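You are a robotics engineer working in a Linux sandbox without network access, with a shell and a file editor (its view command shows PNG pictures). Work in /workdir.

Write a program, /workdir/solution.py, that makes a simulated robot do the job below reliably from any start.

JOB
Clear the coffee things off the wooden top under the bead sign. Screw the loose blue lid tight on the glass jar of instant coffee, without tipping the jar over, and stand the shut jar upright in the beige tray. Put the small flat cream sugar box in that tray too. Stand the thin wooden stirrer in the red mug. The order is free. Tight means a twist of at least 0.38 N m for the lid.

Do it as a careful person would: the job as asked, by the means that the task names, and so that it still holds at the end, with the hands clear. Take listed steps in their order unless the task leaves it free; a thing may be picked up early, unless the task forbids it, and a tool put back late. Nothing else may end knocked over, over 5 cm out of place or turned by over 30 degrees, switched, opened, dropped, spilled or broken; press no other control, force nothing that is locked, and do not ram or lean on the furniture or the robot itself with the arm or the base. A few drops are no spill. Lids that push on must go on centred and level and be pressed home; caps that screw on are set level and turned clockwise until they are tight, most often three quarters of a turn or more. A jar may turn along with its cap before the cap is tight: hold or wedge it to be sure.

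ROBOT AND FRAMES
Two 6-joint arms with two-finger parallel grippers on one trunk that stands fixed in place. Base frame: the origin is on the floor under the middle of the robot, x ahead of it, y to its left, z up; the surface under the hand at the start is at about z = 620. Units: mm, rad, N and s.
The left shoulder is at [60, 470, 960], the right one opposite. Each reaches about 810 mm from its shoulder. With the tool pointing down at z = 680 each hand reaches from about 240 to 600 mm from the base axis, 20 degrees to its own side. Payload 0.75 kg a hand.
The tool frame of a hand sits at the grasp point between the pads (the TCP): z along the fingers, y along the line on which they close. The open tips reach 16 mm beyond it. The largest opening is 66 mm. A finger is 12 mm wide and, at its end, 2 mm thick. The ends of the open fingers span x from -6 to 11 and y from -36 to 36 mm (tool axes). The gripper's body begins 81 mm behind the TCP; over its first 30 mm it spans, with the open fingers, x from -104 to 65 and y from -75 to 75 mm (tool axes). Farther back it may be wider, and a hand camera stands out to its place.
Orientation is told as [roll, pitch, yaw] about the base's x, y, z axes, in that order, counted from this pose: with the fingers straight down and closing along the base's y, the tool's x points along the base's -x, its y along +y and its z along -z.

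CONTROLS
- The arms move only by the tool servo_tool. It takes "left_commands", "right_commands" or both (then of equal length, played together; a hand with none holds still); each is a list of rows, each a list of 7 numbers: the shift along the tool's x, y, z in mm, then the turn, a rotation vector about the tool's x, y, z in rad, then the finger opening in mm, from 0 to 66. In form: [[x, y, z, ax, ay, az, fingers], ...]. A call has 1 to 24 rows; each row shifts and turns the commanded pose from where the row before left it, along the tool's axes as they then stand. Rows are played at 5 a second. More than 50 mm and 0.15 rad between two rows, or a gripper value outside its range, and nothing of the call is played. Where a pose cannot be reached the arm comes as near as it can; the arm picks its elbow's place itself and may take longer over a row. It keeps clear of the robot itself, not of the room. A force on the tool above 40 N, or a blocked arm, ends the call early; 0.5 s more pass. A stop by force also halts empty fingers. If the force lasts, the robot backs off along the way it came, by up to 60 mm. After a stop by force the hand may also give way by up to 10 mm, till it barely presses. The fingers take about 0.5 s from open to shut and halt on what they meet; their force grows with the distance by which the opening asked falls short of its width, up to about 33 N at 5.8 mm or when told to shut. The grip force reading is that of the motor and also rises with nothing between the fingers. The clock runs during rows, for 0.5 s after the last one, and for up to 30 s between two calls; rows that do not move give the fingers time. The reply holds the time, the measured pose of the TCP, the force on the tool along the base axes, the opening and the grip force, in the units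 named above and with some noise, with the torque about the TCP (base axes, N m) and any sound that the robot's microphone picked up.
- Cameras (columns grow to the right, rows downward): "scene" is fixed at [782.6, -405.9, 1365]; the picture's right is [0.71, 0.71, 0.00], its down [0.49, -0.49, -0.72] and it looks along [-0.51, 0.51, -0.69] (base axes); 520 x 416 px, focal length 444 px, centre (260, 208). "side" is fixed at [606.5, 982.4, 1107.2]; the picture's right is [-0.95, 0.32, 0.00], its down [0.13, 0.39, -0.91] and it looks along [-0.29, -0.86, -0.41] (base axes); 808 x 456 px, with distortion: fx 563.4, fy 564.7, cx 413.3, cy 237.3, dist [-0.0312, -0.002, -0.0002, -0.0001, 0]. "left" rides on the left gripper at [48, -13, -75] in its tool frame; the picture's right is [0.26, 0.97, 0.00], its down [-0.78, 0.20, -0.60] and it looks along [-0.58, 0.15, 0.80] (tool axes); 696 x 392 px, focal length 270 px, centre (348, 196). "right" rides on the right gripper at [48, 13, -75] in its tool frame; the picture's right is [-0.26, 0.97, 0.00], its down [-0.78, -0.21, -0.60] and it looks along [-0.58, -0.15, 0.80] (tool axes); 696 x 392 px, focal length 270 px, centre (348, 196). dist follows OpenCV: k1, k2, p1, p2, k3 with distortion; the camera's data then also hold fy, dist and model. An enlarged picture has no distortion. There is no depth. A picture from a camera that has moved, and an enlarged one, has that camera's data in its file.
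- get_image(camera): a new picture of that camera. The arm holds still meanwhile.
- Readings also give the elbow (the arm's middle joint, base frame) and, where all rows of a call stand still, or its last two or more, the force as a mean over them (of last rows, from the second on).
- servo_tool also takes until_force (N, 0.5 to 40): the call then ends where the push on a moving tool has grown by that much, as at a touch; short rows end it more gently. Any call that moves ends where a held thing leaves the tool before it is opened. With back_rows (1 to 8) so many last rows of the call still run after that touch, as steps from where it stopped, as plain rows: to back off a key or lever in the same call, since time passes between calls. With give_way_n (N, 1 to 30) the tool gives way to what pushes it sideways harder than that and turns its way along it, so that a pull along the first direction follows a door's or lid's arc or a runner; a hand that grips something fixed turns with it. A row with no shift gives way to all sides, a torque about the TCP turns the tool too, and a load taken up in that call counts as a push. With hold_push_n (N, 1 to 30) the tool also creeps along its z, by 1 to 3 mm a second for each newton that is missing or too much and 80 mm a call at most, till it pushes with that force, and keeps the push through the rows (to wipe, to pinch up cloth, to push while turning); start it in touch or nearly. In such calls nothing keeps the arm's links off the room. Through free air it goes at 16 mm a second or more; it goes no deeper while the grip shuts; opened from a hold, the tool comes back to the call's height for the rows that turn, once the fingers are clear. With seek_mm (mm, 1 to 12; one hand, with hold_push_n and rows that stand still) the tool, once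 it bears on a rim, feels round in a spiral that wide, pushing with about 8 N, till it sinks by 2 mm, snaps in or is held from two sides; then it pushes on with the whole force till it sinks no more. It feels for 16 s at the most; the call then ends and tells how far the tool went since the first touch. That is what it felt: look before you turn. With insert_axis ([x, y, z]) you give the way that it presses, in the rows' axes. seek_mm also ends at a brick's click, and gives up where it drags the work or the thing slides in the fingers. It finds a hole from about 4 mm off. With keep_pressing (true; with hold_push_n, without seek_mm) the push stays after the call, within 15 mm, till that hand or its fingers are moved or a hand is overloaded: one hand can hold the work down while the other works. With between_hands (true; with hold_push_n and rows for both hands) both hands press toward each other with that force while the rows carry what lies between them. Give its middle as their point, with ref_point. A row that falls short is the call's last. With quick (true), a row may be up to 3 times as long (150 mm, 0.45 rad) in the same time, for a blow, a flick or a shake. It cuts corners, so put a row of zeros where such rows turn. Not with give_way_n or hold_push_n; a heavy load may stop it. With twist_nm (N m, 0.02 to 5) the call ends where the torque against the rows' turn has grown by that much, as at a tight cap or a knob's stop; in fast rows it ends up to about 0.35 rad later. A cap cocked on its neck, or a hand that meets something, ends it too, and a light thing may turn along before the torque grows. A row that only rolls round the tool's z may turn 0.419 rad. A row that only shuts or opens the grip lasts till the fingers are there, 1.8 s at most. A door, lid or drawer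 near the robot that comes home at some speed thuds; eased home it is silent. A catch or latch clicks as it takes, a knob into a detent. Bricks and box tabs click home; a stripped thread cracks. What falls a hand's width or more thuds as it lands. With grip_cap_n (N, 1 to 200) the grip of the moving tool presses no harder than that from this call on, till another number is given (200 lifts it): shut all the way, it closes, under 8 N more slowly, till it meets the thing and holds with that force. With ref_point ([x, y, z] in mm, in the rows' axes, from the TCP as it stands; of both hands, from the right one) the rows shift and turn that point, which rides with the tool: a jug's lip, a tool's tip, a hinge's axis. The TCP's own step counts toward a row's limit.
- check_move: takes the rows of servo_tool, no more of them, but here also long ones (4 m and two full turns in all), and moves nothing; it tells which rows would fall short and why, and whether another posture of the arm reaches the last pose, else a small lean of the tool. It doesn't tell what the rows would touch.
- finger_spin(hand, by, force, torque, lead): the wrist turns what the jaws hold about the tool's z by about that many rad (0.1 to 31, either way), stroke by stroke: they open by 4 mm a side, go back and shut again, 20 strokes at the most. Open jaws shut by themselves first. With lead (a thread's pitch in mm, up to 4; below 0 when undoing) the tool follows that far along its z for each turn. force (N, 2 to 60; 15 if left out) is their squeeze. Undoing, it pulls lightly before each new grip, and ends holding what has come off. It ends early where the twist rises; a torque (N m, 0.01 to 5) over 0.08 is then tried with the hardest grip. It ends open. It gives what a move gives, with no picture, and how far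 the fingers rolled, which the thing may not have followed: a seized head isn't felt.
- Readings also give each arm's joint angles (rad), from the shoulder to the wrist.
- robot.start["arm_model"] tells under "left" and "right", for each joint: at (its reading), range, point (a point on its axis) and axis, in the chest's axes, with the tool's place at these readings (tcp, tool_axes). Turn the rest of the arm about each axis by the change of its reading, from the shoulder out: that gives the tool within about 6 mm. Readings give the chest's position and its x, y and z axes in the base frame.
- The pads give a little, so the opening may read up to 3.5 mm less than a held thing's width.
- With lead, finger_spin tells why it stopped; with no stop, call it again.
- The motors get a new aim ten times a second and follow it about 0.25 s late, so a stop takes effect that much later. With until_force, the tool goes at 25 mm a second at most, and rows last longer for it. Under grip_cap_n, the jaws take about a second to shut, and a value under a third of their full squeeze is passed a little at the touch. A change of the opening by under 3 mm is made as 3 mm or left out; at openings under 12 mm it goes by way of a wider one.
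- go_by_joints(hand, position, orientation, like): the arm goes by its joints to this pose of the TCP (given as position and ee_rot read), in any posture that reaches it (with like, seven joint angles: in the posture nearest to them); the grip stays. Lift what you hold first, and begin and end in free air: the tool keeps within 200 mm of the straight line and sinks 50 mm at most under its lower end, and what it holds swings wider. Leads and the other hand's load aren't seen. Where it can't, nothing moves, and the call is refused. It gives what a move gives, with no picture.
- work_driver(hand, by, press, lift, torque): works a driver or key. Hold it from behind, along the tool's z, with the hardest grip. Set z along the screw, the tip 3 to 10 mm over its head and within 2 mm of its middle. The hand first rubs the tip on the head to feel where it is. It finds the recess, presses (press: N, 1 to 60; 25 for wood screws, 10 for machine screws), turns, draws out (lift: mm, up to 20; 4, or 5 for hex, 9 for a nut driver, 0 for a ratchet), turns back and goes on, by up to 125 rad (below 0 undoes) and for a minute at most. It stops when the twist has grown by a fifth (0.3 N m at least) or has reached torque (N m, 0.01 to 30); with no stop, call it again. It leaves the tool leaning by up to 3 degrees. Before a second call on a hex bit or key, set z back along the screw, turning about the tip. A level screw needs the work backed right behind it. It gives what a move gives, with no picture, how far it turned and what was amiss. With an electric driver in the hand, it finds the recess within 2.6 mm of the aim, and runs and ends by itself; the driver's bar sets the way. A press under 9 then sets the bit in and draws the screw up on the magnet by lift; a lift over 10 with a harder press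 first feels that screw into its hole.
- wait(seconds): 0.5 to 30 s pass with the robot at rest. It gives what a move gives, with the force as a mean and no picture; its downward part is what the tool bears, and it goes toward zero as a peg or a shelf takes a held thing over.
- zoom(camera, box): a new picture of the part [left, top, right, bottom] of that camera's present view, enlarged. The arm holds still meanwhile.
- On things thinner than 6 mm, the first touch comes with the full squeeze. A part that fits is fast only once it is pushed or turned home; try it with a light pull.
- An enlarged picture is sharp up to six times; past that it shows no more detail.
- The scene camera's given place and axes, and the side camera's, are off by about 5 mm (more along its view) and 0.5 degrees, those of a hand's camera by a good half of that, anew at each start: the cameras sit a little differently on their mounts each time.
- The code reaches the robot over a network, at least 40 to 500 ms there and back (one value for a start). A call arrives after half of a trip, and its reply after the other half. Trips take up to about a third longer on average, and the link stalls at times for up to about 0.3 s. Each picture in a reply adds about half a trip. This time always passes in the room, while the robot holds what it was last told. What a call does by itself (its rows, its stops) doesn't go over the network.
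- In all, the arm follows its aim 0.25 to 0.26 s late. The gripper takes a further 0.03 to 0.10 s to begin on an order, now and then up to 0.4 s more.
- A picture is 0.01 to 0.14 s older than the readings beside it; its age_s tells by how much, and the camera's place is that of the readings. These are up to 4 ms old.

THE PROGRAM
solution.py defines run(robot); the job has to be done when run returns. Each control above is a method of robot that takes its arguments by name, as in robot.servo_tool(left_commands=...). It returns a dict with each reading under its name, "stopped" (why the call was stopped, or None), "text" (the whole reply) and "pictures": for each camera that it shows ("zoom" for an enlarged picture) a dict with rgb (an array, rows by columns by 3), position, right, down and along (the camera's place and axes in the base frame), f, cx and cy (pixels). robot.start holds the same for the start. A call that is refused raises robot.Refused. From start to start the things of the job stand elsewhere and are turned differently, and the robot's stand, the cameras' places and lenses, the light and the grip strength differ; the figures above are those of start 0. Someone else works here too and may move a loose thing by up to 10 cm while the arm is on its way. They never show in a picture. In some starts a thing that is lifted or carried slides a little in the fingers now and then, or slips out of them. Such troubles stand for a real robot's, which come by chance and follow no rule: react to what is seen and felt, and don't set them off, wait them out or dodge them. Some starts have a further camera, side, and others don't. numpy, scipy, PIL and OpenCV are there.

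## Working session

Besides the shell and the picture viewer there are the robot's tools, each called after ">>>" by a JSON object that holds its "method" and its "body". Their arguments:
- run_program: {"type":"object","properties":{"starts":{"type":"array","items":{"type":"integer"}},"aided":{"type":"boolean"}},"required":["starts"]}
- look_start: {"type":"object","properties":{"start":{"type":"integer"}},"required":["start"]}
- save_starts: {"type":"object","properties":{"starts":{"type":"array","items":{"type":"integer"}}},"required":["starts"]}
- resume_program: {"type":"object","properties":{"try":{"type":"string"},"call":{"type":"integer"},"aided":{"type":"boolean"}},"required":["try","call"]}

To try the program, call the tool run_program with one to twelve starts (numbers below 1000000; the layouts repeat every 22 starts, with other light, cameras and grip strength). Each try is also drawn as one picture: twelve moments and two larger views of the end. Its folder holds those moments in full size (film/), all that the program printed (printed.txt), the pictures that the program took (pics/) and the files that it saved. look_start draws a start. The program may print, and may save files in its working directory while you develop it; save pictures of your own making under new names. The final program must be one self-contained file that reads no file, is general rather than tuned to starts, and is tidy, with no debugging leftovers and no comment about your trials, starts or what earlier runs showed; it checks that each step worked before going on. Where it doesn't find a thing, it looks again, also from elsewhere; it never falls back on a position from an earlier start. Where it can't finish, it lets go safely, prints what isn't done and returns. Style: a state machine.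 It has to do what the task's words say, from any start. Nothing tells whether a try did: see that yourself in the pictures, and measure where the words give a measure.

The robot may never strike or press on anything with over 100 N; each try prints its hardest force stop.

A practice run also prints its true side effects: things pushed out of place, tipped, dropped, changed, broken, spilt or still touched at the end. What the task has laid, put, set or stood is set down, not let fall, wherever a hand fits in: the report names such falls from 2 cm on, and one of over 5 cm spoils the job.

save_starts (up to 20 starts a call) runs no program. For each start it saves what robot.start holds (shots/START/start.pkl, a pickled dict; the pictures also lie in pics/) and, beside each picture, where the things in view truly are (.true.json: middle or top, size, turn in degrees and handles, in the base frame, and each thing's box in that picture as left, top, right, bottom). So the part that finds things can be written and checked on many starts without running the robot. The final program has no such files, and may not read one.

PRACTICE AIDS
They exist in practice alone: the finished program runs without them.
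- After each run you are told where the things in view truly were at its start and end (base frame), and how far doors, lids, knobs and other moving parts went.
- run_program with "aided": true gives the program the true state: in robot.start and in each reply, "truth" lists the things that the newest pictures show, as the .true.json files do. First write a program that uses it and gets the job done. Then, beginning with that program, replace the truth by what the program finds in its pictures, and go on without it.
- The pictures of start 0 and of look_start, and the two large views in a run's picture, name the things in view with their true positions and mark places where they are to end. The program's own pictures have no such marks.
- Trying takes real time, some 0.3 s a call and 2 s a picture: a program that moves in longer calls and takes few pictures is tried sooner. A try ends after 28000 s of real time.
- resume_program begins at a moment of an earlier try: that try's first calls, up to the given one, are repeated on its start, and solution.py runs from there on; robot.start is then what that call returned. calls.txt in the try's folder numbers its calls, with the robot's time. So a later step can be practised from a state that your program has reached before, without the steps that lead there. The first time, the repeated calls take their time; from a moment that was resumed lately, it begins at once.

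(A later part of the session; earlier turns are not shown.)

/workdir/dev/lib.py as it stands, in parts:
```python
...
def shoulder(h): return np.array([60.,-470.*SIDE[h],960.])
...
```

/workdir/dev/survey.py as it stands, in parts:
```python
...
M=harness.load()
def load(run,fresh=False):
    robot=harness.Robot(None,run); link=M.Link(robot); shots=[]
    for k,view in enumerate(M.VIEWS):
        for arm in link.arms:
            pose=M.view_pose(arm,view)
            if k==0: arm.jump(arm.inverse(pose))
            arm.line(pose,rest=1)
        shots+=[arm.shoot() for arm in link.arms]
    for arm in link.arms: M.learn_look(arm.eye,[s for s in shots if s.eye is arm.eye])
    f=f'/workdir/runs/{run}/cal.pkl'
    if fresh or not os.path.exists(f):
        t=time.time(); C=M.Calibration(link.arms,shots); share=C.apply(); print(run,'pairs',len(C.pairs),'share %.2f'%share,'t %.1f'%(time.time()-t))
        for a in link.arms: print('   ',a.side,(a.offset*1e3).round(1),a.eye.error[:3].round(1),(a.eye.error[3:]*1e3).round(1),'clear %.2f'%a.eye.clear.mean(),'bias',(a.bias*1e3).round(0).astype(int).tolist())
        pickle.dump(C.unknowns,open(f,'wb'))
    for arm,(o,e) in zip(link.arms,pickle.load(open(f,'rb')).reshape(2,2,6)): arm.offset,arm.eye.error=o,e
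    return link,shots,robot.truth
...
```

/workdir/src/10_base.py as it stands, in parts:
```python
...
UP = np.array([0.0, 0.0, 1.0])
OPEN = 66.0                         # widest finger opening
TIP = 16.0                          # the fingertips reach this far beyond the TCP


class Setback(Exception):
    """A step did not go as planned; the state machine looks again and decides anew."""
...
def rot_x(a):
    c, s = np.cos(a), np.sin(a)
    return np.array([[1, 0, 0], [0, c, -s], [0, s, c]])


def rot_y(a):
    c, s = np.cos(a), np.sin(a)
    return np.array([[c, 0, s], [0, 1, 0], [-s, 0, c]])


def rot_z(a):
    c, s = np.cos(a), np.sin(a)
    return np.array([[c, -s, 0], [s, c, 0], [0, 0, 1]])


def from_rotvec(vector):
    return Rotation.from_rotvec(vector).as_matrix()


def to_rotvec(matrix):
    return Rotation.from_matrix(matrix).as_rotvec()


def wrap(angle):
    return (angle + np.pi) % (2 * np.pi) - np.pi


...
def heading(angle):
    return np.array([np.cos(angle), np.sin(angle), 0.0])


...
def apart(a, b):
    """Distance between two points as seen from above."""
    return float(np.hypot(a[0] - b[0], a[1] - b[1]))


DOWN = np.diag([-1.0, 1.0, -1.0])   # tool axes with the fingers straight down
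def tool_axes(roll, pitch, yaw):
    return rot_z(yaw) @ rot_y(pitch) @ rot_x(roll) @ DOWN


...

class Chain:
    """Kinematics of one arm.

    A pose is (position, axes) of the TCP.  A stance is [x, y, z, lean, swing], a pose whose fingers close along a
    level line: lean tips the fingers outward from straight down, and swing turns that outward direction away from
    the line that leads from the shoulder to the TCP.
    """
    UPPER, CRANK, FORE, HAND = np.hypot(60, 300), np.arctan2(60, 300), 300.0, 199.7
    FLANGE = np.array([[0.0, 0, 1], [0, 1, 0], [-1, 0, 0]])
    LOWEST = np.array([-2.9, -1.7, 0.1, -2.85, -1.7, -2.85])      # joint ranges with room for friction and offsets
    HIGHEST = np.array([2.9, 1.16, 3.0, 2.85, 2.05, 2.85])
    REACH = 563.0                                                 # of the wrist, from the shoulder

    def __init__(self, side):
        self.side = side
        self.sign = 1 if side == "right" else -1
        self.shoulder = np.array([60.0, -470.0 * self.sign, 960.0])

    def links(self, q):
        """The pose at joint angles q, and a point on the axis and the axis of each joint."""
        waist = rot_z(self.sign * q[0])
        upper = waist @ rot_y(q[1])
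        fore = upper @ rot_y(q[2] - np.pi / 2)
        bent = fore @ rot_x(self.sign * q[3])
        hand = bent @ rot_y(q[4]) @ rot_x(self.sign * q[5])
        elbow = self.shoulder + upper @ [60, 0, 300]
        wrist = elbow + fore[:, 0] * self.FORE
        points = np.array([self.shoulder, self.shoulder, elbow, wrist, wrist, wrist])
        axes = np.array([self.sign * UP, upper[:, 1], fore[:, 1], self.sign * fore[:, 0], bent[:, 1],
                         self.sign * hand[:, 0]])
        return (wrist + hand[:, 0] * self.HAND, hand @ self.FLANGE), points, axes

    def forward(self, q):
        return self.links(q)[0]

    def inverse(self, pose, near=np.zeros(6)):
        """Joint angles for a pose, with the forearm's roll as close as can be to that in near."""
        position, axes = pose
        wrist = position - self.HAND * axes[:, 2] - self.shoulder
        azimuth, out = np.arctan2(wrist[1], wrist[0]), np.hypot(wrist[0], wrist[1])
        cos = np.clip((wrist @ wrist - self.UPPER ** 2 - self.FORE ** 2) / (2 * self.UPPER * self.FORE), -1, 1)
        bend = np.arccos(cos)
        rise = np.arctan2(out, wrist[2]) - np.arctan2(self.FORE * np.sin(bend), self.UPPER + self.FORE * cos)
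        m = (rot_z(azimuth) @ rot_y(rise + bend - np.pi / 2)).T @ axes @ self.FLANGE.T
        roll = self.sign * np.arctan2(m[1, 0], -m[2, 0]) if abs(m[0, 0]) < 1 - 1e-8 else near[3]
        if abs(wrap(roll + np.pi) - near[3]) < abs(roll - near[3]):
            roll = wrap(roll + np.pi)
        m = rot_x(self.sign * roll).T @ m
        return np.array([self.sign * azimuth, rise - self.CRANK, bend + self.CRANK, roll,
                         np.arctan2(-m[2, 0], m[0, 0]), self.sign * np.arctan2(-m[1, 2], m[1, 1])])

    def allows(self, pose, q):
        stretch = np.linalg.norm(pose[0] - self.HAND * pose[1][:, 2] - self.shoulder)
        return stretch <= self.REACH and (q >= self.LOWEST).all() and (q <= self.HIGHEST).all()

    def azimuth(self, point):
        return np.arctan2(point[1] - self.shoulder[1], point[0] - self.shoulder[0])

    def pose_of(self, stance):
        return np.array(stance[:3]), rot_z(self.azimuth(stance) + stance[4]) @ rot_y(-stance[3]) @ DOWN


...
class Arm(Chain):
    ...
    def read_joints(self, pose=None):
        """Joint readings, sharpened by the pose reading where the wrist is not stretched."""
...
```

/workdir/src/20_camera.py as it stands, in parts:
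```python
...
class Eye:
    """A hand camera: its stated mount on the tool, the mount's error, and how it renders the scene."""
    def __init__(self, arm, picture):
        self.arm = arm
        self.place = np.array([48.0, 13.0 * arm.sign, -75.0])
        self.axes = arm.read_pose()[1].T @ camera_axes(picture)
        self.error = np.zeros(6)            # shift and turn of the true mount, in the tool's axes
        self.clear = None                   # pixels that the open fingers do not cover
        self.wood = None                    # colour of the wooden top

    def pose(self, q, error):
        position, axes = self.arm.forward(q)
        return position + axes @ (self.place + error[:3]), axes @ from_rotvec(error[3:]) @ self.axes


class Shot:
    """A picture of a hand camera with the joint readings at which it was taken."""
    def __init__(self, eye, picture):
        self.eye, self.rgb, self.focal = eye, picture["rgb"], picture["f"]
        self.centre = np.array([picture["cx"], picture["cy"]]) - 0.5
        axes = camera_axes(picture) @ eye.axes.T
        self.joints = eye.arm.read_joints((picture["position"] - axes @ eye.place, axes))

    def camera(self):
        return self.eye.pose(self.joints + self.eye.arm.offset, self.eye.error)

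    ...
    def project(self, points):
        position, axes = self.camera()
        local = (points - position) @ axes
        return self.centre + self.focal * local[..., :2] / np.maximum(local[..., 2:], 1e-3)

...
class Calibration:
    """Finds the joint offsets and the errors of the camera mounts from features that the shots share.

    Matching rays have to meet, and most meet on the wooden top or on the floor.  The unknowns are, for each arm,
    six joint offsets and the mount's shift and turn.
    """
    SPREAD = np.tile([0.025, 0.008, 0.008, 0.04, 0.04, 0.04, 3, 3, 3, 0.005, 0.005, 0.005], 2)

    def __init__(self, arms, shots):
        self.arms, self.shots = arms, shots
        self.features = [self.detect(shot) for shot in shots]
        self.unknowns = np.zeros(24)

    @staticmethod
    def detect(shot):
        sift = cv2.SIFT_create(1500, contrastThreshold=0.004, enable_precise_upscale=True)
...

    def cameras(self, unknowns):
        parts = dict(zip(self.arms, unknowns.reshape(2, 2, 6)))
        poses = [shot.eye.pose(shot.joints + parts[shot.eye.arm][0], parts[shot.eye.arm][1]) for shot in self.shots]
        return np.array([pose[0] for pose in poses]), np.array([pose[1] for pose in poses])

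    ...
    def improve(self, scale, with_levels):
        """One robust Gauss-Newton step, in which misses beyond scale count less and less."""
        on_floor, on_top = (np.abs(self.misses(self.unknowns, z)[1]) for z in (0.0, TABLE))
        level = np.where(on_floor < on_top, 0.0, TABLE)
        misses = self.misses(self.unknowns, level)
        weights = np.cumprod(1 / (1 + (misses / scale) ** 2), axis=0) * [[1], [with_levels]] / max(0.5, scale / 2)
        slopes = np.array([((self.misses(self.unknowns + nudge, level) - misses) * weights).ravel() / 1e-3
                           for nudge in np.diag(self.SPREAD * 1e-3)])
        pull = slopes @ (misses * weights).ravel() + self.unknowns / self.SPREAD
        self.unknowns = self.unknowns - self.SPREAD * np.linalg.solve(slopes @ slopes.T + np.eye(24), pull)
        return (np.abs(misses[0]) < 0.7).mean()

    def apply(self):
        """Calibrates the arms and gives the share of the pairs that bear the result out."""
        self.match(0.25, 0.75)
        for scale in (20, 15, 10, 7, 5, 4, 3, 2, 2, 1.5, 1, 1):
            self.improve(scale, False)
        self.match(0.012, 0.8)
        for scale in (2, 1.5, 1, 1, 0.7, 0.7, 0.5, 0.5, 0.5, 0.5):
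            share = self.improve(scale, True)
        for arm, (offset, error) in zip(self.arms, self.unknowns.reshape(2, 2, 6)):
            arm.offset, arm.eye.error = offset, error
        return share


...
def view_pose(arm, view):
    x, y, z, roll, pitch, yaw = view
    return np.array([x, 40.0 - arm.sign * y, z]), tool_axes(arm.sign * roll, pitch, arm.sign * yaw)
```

View /workdir/dev/t.png

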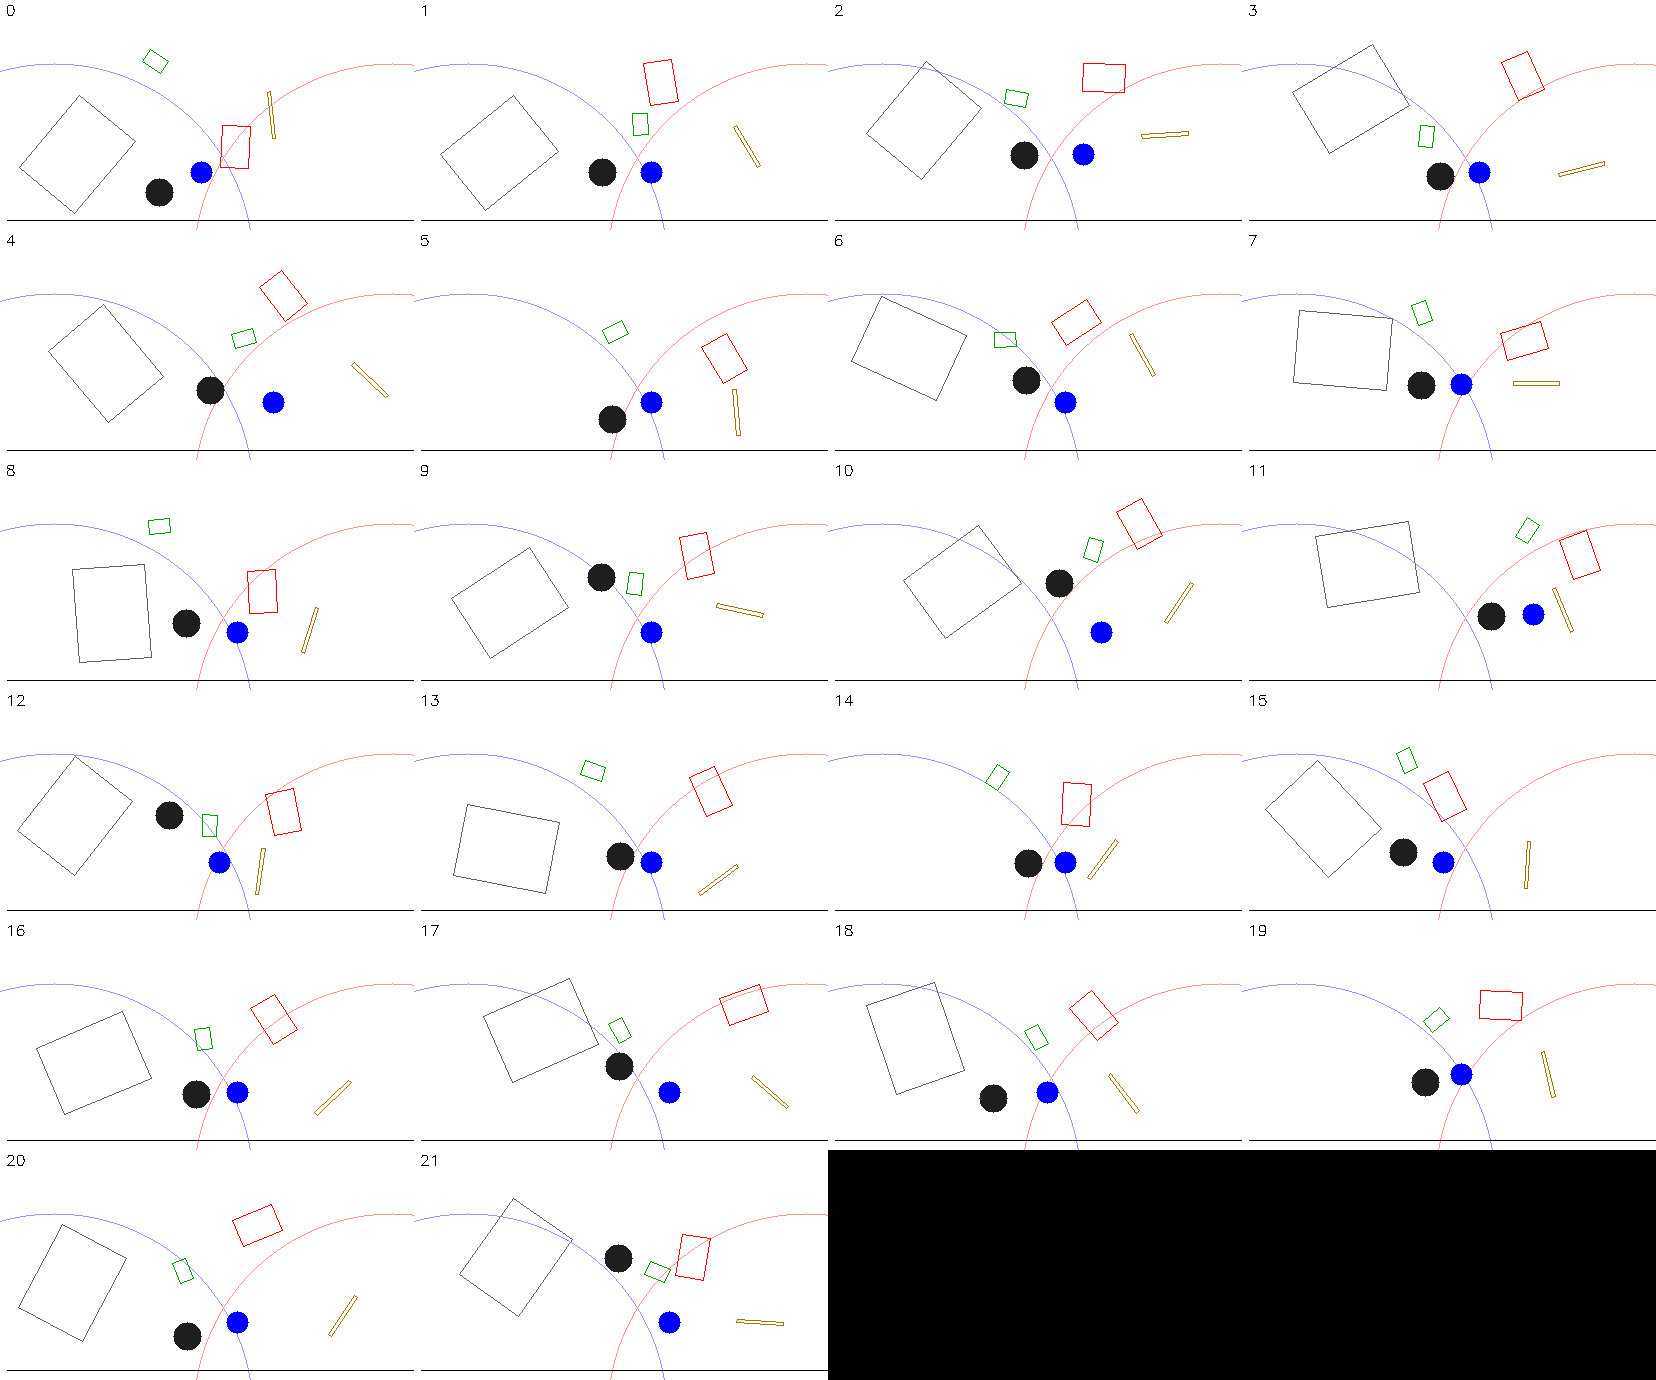

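```bash
cd /workdir; python - <<'E'
s=open('src/10_base.py').read()
head=s[:s.index('class Chain:')]
body='''class Chain:
    """Kinematics of one arm, from its joint readings q.  A pose is (position, axes) of the TCP.

    The error holds the six joints' offsets from their readings, the shoulder's shift and the tilt of its stand.
    """
    UPPER, CRANK, FORE, HAND = np.hypot(60, 300), np.arctan2(60, 300), 300.0, 199.7
    FLANGE = np.array([[0.0, 0, 1], [0, 1, 0], [-1, 0, 0]])
    LOWEST = np.array([-2.9, -1.7, 0.1, -2.85, -1.7, -2.9])       # joint ranges with room for friction
    HIGHEST = np.array([2.9, 1.16, 3.0, 2.85, 2.05, 2.9])
    REACH = 563.0                                                 # of the wrist, from the shoulder

    def __init__(self, side, error=np.zeros(11)):
        self.sign = 1 if side == "right" else -1
        self.offset = error[:6]
        self.shoulder = np.array([60.0, -470.0 * self.sign, 960.0]) + error[6:9]
        self.stand = from_rotvec([*error[9:], 0])

    def links(self, q):
        """The pose at q, and a point on the axis and the axis of each joint."""
        q = q + self.offset
        waist = self.stand @ rot_z(self.sign * q[0])
        upper = waist @ rot_y(q[1])
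        fore = upper @ rot_y(q[2] - np.pi / 2)
        bent = fore @ rot_x(self.sign * q[3])
        hand = bent @ rot_y(q[4]) @ rot_x(self.sign * q[5])
        elbow = self.shoulder + upper @ [60, 0, 300]
        wrist = elbow + fore[:, 0] * self.FORE
        points = np.array([self.shoulder, self.shoulder, elbow, wrist, wrist, wrist])
        axes = np.array([self.sign * waist[:, 2], upper[:, 1], fore[:, 1], self.sign * fore[:, 0], bent[:, 1],
                         self.sign * hand[:, 0]])
        return (wrist + hand[:, 0] * self.HAND, hand @ self.FLANGE), points, axes

    def forward(self, q):
        return self.links(q)[0]

    def inverse(self, pose, near=np.zeros(6)):
        """The joint readings for a pose, with the forearm's roll as close as can be to that in near."""
        position, axes = self.stand.T @ (pose[0] - self.shoulder), self.stand.T @ pose[1]
        wrist = position - self.HAND * axes[:, 2]
        azimuth, out = np.arctan2(wrist[1], wrist[0]), np.hypot(wrist[0], wrist[1])
        cos = min(1.0, (wrist @ wrist - self.UPPER ** 2 - self.FORE ** 2) / (2 * self.UPPER * self.FORE))
        bend = np.arccos(cos)
        rise = np.arctan2(out, wrist[2]) - np.arctan2(self.FORE * np.sin(bend), self.UPPER + self.FORE * cos)
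        m = (rot_z(azimuth) @ rot_y(rise + bend - np.pi / 2)).T @ axes @ self.FLANGE.T
        roll = self.sign * np.arctan2(m[1, 0], -m[2, 0])
        if abs(wrap(roll + np.pi) - near[3]) < abs(roll - near[3]):
            roll = wrap(roll + np.pi)
        m = rot_x(self.sign * roll).T @ m
        return np.array([self.sign * azimuth, rise - self.CRANK, bend + self.CRANK, roll,
                         np.arctan2(-m[2, 0], m[0, 0]), self.sign * np.arctan2(-m[1, 2], m[1, 1])]) - self.offset

    def allows(self, pose, q):
        """Whether the arm reaches a pose with its joints in range and its wrist well bent."""
        stretch = np.linalg.norm(pose[0] - self.HAND * pose[1][:, 2] - self.shoulder)
        return stretch <= self.REACH and abs(q[4]) > 0.25 and (q >= self.LOWEST).all() and (q <= self.HIGHEST).all()

    def azimuth(self, point):
        return np.arctan2(point[1] - self.shoulder[1], point[0] - self.shoulder[0])

    def pose_of(self, stance):
        """The pose for a stance [x, y, z, lean, swing], in which the fingers close along a level line.

        x, y and z give the middle of the pads; lean tips the fingers forward from straight down, and swing turns
        that forward direction away from the line that leads out from the shoulder.
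        """
        axes = rot_z(self.azimuth(stance) + stance[4]) @ rot_y(-stance[3]) @ DOWN
        return stance[:3] - PAD * axes[:, 2], axes

    def forward_of(self, stance):
        return heading(self.azimuth(stance) + stance[4])


def between(stances, step):
    """Stances along the straight legs through the given ones, so many mm apart."""
    yield stances[0]
    for start, end in itertools.pairwise(stances):
        count = int(max(np.linalg.norm((end - start)[:3]) / step, np.linalg.norm((end - start)[3:]) / 0.13)) + 1
        yield from np.linspace(start, end, count + 1)[1:]


def raised(stance, height):
    return stance + [0, 0, height, 0, 0]


def shifted(stance, shift):
    return stance + [*shift, 0, 0]


class Link:
    """The robot with its newest readings and both arms."""

    def __init__(self, robot):
        self.robot, self.reply = robot, robot.start
        self.left, self.right = Arm(self, "left"), Arm(self, "right")
        self.arms = (self.left, self.right)

    def call(self, tool, **arguments):
        """Runs a tool that gives readings and tells why it was stopped, if it was."""
        try:
            self.reply = getattr(self.robot, tool)(**arguments)
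        except self.robot.Refused as refusal:
            raise Setback(f"{tool} was refused: {refusal}") from refusal
        if self.reply["stopped"]:
            for arm in self.arms:
                arm.command, arm.lead, arm.load = arm.read_pose(), np.zeros(6), 0.0
        return self.reply["stopped"]


class Arm:
    """One arm, driven to true poses in spite of its faulty readings, soft joints and friction."""
    STIFFNESS = np.array([43, 265, 227, 10.4, 37, 10.4])          # N m / rad

    def __init__(self, link, side):
        self.link, self.side = link, side
        self.stated = Chain(side)           # the arm as its servo and its readings take it to be
        self.chain = Chain(side)            # the arm as it is
        self.command = self.read_pose()     # the pose that the servo aims at, in its own terms
        self.lead = np.zeros(6)             # how far that aim runs ahead of the joints to overcome friction
        self.bias = np.zeros((2, 6))        # learnt part of the joints' lag, when rising and when falling
        self.load = 0.0                     # downward force to exert; below zero, a weight to bear
        self.opening = OPEN
        self.eye = Eye(self, link.robot.start["pictures"][side])

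    def reading(self, name):
        return np.array(self.link.reply[f"{self.side}_{name}"], float)

    def read_pose(self):
        return self.reading("position"), tool_axes(*self.reading("ee_rot"))

    def joints(self, pose=None):
        """Joint readings, sharpened by the pose reading where the wrist is not stretched."""
        coarse = np.delete(self.reading("joint angles"), 2)
        fine = self.stated.inverse(pose or self.read_pose(), coarse)
        return fine if abs(coarse[4]) > 0.2 else coarse

    def pose(self):
        return self.chain.forward(self.joints())

    def stance(self):
        position, axes = self.pose()
        pads, forward = position + PAD * axes[:, 2], np.cross(axes[:, 1], UP)
        swing = wrap(np.arctan2(forward[1], forward[0]) - self.chain.azimuth(pads))
        return np.array([*pads, np.arctan2(axes[:, 2] @ forward, -axes[2, 2]), swing])

    def width(self):
        return float(self.reading("grip_width"))

    def lag(self, q):
        """By how much the joints come to rest beyond their aim, after rising and after falling."""
        points = self.chain.links(q)[1]
        out = apart(points[3], points[0]) - 330
        return self.bias + [[-0.0025, 0.002 + 2e-5 * out, -0.003, -0.002, -0.004, -0.003],
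                            [0.0025, 0.033 + 5e-5 * out, 0.011, 0.002, 0.005, 0.003]]

    def aim(self, q):
        """The pose to command so that the joints rest at q and the tool exerts its load."""
        (position, _), points, axes = self.chain.links(q)
        torques = np.cross(axes, position - points) @ UP * -self.load / 1000
        return self.stated.forward(q + self.lead + torques / self.STIFFNESS)

    def play(self, aims, rest=0, **options):
        """Commands these poses one after the other, then rests for so many rows; tells why it was stopped."""
        rows = []
        for position, axes in aims:
            shift, turn = position - self.command[0], to_rotvec(self.command[1].T @ axes)
            count = int(max(np.linalg.norm(shift) / 49, np.linalg.norm(turn) / 0.148)) + 1
            for i in range(count):
                frame = self.command[1] @ from_rotvec(turn * i / count)
                rows.append([*(frame.T @ shift / count).tolist(), *(turn / count).tolist(), self.opening])
            self.command = position, axes
        rows += [[0, 0, 0, 0, 0, 0, self.opening]] * rest
        for first in range(0, len(rows), 24):
            stopped = self.link.call("servo_tool", **{f"{self.side}_commands": rows[first:first + 24]}, **options)
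            if stopped:
                return stopped
        return None

    def follow(self, poses, rest=0, free=True):
        """Goes through true poses.  In free air it also learns from where the joints end."""
        passed, aims, trend = self.joints(), [], np.zeros(6)
        for pose in poses:
            q = self.chain.inverse(pose, passed)
            moves = np.abs(q - passed) > 0.0007
            trend = np.where(moves, np.sign(q - passed), trend)
            rising, falling = self.lag(q)
            self.lead = np.where(moves, np.where(trend > 0, -rising, -falling), self.lead)
            passed = np.where(moves, q, passed)
            aims.append(self.aim(q))
        stopped = self.play(aims, rest)
        if stopped:
            raise Setback(f"the {self.side} arm was stopped: {stopped}")
        if free:
            miss = np.clip(self.joints() - q, -0.006, 0.006)
            self.bias = np.clip(self.bias + 0.5 * miss * [trend > 0, trend < 0], -0.008, 0.008)

    def line(self, pose, step=35.0, **options):
        """Goes straight to a pose, by so many mm a row."""
        position, axes = self.pose()
        shift, turn = pose[0] - position, to_rotvec(axes.T @ pose[1])
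        count = int(max(np.linalg.norm(shift) / step, np.linalg.norm(turn) / 0.11)) + 1
        self.follow([(position + shift * t, axes @ from_rotvec(turn * t)) for t in np.arange(1, count + 1) / count],
                    **options)

    def move(self, *stances, step=35.0, **options):
        """Goes through stances, by so many mm a row."""
        path = list(between([self.stance(), *stances], step))[1:]
        self.follow([self.chain.pose_of(stance) for stance in path], **options)

    def settle(self, pose, tolerance=1.0, tries=5):
        """Corrects the last millimetres till the TCP rests at the pose."""
        for _ in range(tries):
            if np.abs(self.pose()[0] - pose[0]).max() < tolerance:
                break
            self.follow([pose], rest=1)

    def jump(self, q):
        """Goes by the joints to q, through free air."""
        position, axes = self.stated.forward(q)
        stopped = self.link.call("go_by_joints", hand=self.side, position=position.tolist(),
                                 orientation=Rotation.from_matrix(axes @ DOWN).as_euler("xyz").tolist(),
                                 like=np.insert(q, 2, 0).tolist())
        if stopped:
            raise Setback(f"the {self.side} arm was stopped: {stopped}")
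        self.command, self.lead = (position, axes), q - self.joints()

    def grip(self, opening, force=200):
        """Moves the fingers, which press no harder than force, and gives their width."""
        self.opening = float(opening)
        self.play([], rest=3, grip_cap_n=force)
        return self.width()

    def shoot(self):
        return Shot(self.eye, self.link.robot.get_image(camera=self.side)["pictures"][self.side])
'''
head=head.replace("TIP = 16.0                          # the fingertips reach this far beyond the TCP\n","TIP = 16.0                          # the fingertips reach this far beyond the TCP\nPAD = 10.0                          # and the middle of the pads this far\n")
open('src/10_base.py','w').write(head+body)
s=open('src/20_camera.py').read()
s=s.replace("13.0 * arm.sign","13.0 * arm.chain.sign")
s=s.replace('''    def pose(self, q, error):
        position, axes = self.arm.forward(q)
''','''    def pose(self, q, chain, error):
        position, axes = chain.forward(q)
''')
s=s.replace("eye.arm.read_joints(","eye.arm.joints(")
s=s.replace("self.eye.pose(self.joints + self.eye.arm.offset, self.eye.error)","self.eye.pose(self.joints, self.eye.arm.chain, self.eye.error)")
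s=s.replace('''    """Finds the joint offsets and the errors of the camera mounts from features that the shots share.

    Matching rays have to meet, and most meet on the wooden top or on the floor.  The unknowns are, for each arm,
    six joint offsets and the mount's shift and turn.
    """
    SPREAD = np.tile([0.025, 0.008, 0.008, 0.04, 0.04, 0.04, 3, 3, 3, 0.005, 0.005, 0.005], 2)
''','''    """Finds the errors of both arms and of their cameras' mounts from features that the shots share.

    Matching rays have to meet, and most meet on the wooden top or on the floor.
    """
    SPREAD = np.tile([0.02, 0.008, 0.008, 0.04, 0.04, 0.04, 3, 3, 3, 0.007, 0.007, 3, 3, 3, 0.005, 0.005, 0.005], 2)
''')
s=s.replace("self.unknowns = np.zeros(24)","self.unknowns = np.zeros(len(self.SPREAD))")
s=s.replace('''    def cameras(self, unknowns):
        parts = dict(zip(self.arms, unknowns.reshape(2, 2, 6)))
        poses = [shot.eye.pose(shot.joints + parts[shot.eye.arm][0], parts[shot.eye.arm][1]) for shot in self.shots]
''','''    def models(self, unknowns):
        return {arm: (Chain(arm.side, part[:11]), part[11:]) for arm, part in zip(self.arms, np.split(unknowns, 2))}

    def cameras(self, unknowns):
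        models = self.models(unknowns)
        poses = [shot.eye.pose(shot.joints, *models[shot.eye.arm]) for shot in self.shots]
''')
s=s.replace("slopes @ slopes.T + np.eye(24)","slopes @ slopes.T + np.eye(len(pull))")
s=s.replace('''        for arm, (offset, error) in zip(self.arms, self.unknowns.reshape(2, 2, 6)):
            arm.offset, arm.eye.error = offset, error
''','''        for arm, model in self.models(self.unknowns).items():
            arm.chain, arm.eye.error = model
''')
s=s.replace("    x, y, z, roll, pitch, yaw = view\n    return np.array([x, 40.0 - arm.sign * y, z]), tool_axes(arm.sign * roll, pitch, arm.sign * yaw)","    x, y, z, roll, pitch, yaw = view\n    sign = arm.chain.sign\n    return np.array([x, 40.0 - sign * y, z]), tool_axes(sign * roll, pitch, sign * yaw)")
open('src/20_camera.py','w').write(s)
s=open('dev/survey.py').read()
s=s.replace("arm.jump(arm.inverse(pose))","arm.jump(arm.chain.inverse(pose))")
s=s.replace("(a.offset*1e3).round(1),","(a.chain.offset*1e3).round(1),(a.chain.shoulder-a.stated.shoulder).round(1),(a.chain.stand[:2,2]*1e3).round(0),").replace(""",'clear %.2f'%a.eye.clear.mean(),'bias',(a.bias*1e3).round(0).astype(int).tolist())""",")")
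s=s.replace("""    for arm,(o,e) in zip(link.arms,pickle.load(open(f,'rb')).reshape(2,2,6)): arm.offset,arm.eye.error=o,e""","""    for arm,p in zip(link.arms,pickle.load(open(f,'rb')).reshape(2,-1)): arm.chain,arm.eye.error=M.Chain(arm.side,p[:11]),p[11:]""")
open('dev/survey.py','w').write(s)
E
cd dev; python survey.py; cat > t_tips.py <<'E'
from survey import *
import cv2
tiles=[]
for s in range(11):
    link,shots,T=load(f'039_start{s}'); row=[]
    for arm in link.arms:
        S=[x for x in shots if x.eye is arm.eye]
        im=np.percentile([x.rgb for x in S],70,axis=0).astype(np.uint8)
        p,a=arm.chain.forward(S[0].joints)
        for y in (-33,33):
            u=S[0].project(p+a@np.array([[0,y,16.],[6,y,16],[-6,y,16]]).T.T.T).reshape(-1,2) if 0 else S[0].project(p+np.array([[0,y,16.],[5,y,16],[-5,y,16]])@a.T)
            k=6; Mx=np.array([[k,0,72-k*u[0,0]],[0,k,60-k*u[0,1]]]); t=cv2.warpAffine(im,Mx,(144,132),flags=cv2.INTER_CUBIC)
            for v in u: cv2.circle(t,tuple(((v-u[0])*k+[72,60]).round().astype(int)),2,(0,255,0),-1)
            row.append(t)
    tiles.append(np.vstack(row))
cv2.imwrite('t.png',np.hstack(tiles)[...,::-1])
E
python t_tips.py
```

```text
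039_start0 pairs 4695 share 0.83 t 4.7
    left [-11.1   4.4   1.5  21.6  11.6 -50.8] [0.1 0.8 1.6] [-2. -0.] [-1.7  0.6  1.4] [ 3.3 -3.7  0.8]
    right [ -6.5  -2.    1.7  35.1  -6.4 -21.4] [-0.1 -0.8  1.2] [ 3. -2.] [-2.7 -1.9  0.3] [-3.9  4.7 -0.2]
039_start1 pairs 6067 share 0.86 t 5.1
    left [-25.   -1.4   0.1  50.   49.6  46.4] [0.7 1.3 0.8] [2. 1.] [-1.2  0.9  0. ] [ 0.8 -0.2 -0.8]
    right [ 3.5 -3.1  2.1 24.8 -9.4 29.3] [-0.7 -1.3 -0.2] [ 3. -3.] [-1.6 -3.7  4.1] [ 1.5 -1.   0.9]
039_start2 pairs 5231 share 0.86 t 4.9
    left [ -5.9  -3.8  -3.7  12.3 -12.9 -12.9] [0.6 0.2 0.2] [10.  2.] [-0.7  2.3  1.3] [ 4.6  1.2 -0.1]
    right [ 20.8   3.4  -3.8 -59.6 -29.3 -82.8] [-0.6 -0.2  1.3] [1. 4.] [ 3.6 -1.1  2.2] [ 6.1  4.2 -1. ]
039_start3 pairs 5629 share 0.89 t 5.1
    left [ 33.3   5.3   7.6 -53.9 -37.8 -58. ] [-1.3  0.3  2.1] [-8. -4.] [-1.8  3.8  1.7] [ 5.5 -4.   0.5]
    right [-19.1 -14.6   6.2  27.6  69.5   4.3] [ 1.3 -0.3 -2.5] [ 1. -2.] [-1.1 -0.1  4. ] [-4.4  0.   0. ]
039_start4 pairs 5619 share 0.85 t 4.9
    left [-0.7 16.5 -9.  23.3  3.2 26.8] [-0.3 -0.1 -1.5] [-10.   1.] [ 1.   3.2 -4.2] [-1.8  2.9 -0.9]
    right [-11.9   8.6  -3.9  18.2  -4.3  20.6] [ 0.3  0.1 -1.3] [ 3. -1.] [3.6 0.1 0.5] [-1.5 -2.5  0.4]
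039_start5 pairs 4916 share 0.80 t 4.8
    left [ 21.3   0.1  -4.5 -16.2 -35.   39.6] [-0.3 -1.6  2.1] [11. -1.] [-1.4  0.2 -0.6] [ 0.2 -4.2 -0.6]
    right [  7.3   0.9   5.6 -73.   35.6   2.3] [0.3 1.6 5.5] [ 4. 13.] [-0.8 -0.8 -2.2] [-2.4 -2.3  0.1]
039_start6 pairs 4905 share 0.82 t 3.7
    left [-3.   5.3  3.1 23.7 22.4 17.8] [ 0.4 -0.6  0.8] [-5. -1.] [ 2.3 -1.1 -3.4] [-2.1 -0.6 -0.2]
    right [ 13.4  -4.1  -1.3 -54.4  40.3  47.7] [-0.4  0.6  1. ] [6. 6.] [ 1.9  0.8 -4. ] [-5.  -3.3  0.7]
039_start7 pairs 6319 share 0.89 t 4.5
    left [  4.6  -1.3   7.2 -15.   11.6  51.2] [-0.6  1.4  0.6] [-3. -0.] [-4.6 -0.4  1.1] [-2.7  0.2 -0.6]
    right [-18.8   2.1   5.8  67.1  18.    6.1] [ 0.6 -1.4 -0.6] [-9. -4.] [ 0.4 -2.7  1.4] [2.3 3.2 0.5]
039_start8 pairs 4712 share 0.82 t 4.2
    left [ 17.5   3.4  -0.4 -73.4  -1.6  -7. ] [-0.2 -1.7  2.8] [-0. -6.] [ 2.2 -2.1 -3.9] [-5.1  2.1  0.3]
    right [  9.    4.3  -2.2  -2.7 -45.9   6. ] [ 0.2  1.7 -0.1] [3. 1.] [-4.2 -2.4 -2.2] [-3.6 -0.8  0.3]
039_start9 pairs 5307 share 0.89 t 3.7
    left [-9.5 -2.9 -3.6 54.6 25.9 76.3] [ 0.1  3.1 -1. ] [3. 5.] [ 1.8  1.1 -3. ] [ 6.  -3.  -1.4]
    right [-6.2  3.3 -4.3 15.3 49.8 45.8] [-0.1 -3.1 -1.6] [-3.  0.] [ 2.4  1.8 -0.5] [-0.1  5.1  0.6]
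039_start10 pairs 4633 share 0.84 t 4.1
    left [ 19.5  -1.6  -5.7 -42.7  13.2  23.2] [ 0.  -2.   0.8] [ 6. -0.] [ 1.2 -0.2 -1.2] [-4.4 -0.1 -0.4]
    right [ 20.5  -1.2   0.8 -77.6 -32.6 -93.4] [-0.   2.   4.2] [13.  5.] [0.6 3.2 2.8] [ 1.4 -0.4 -1.9]
```

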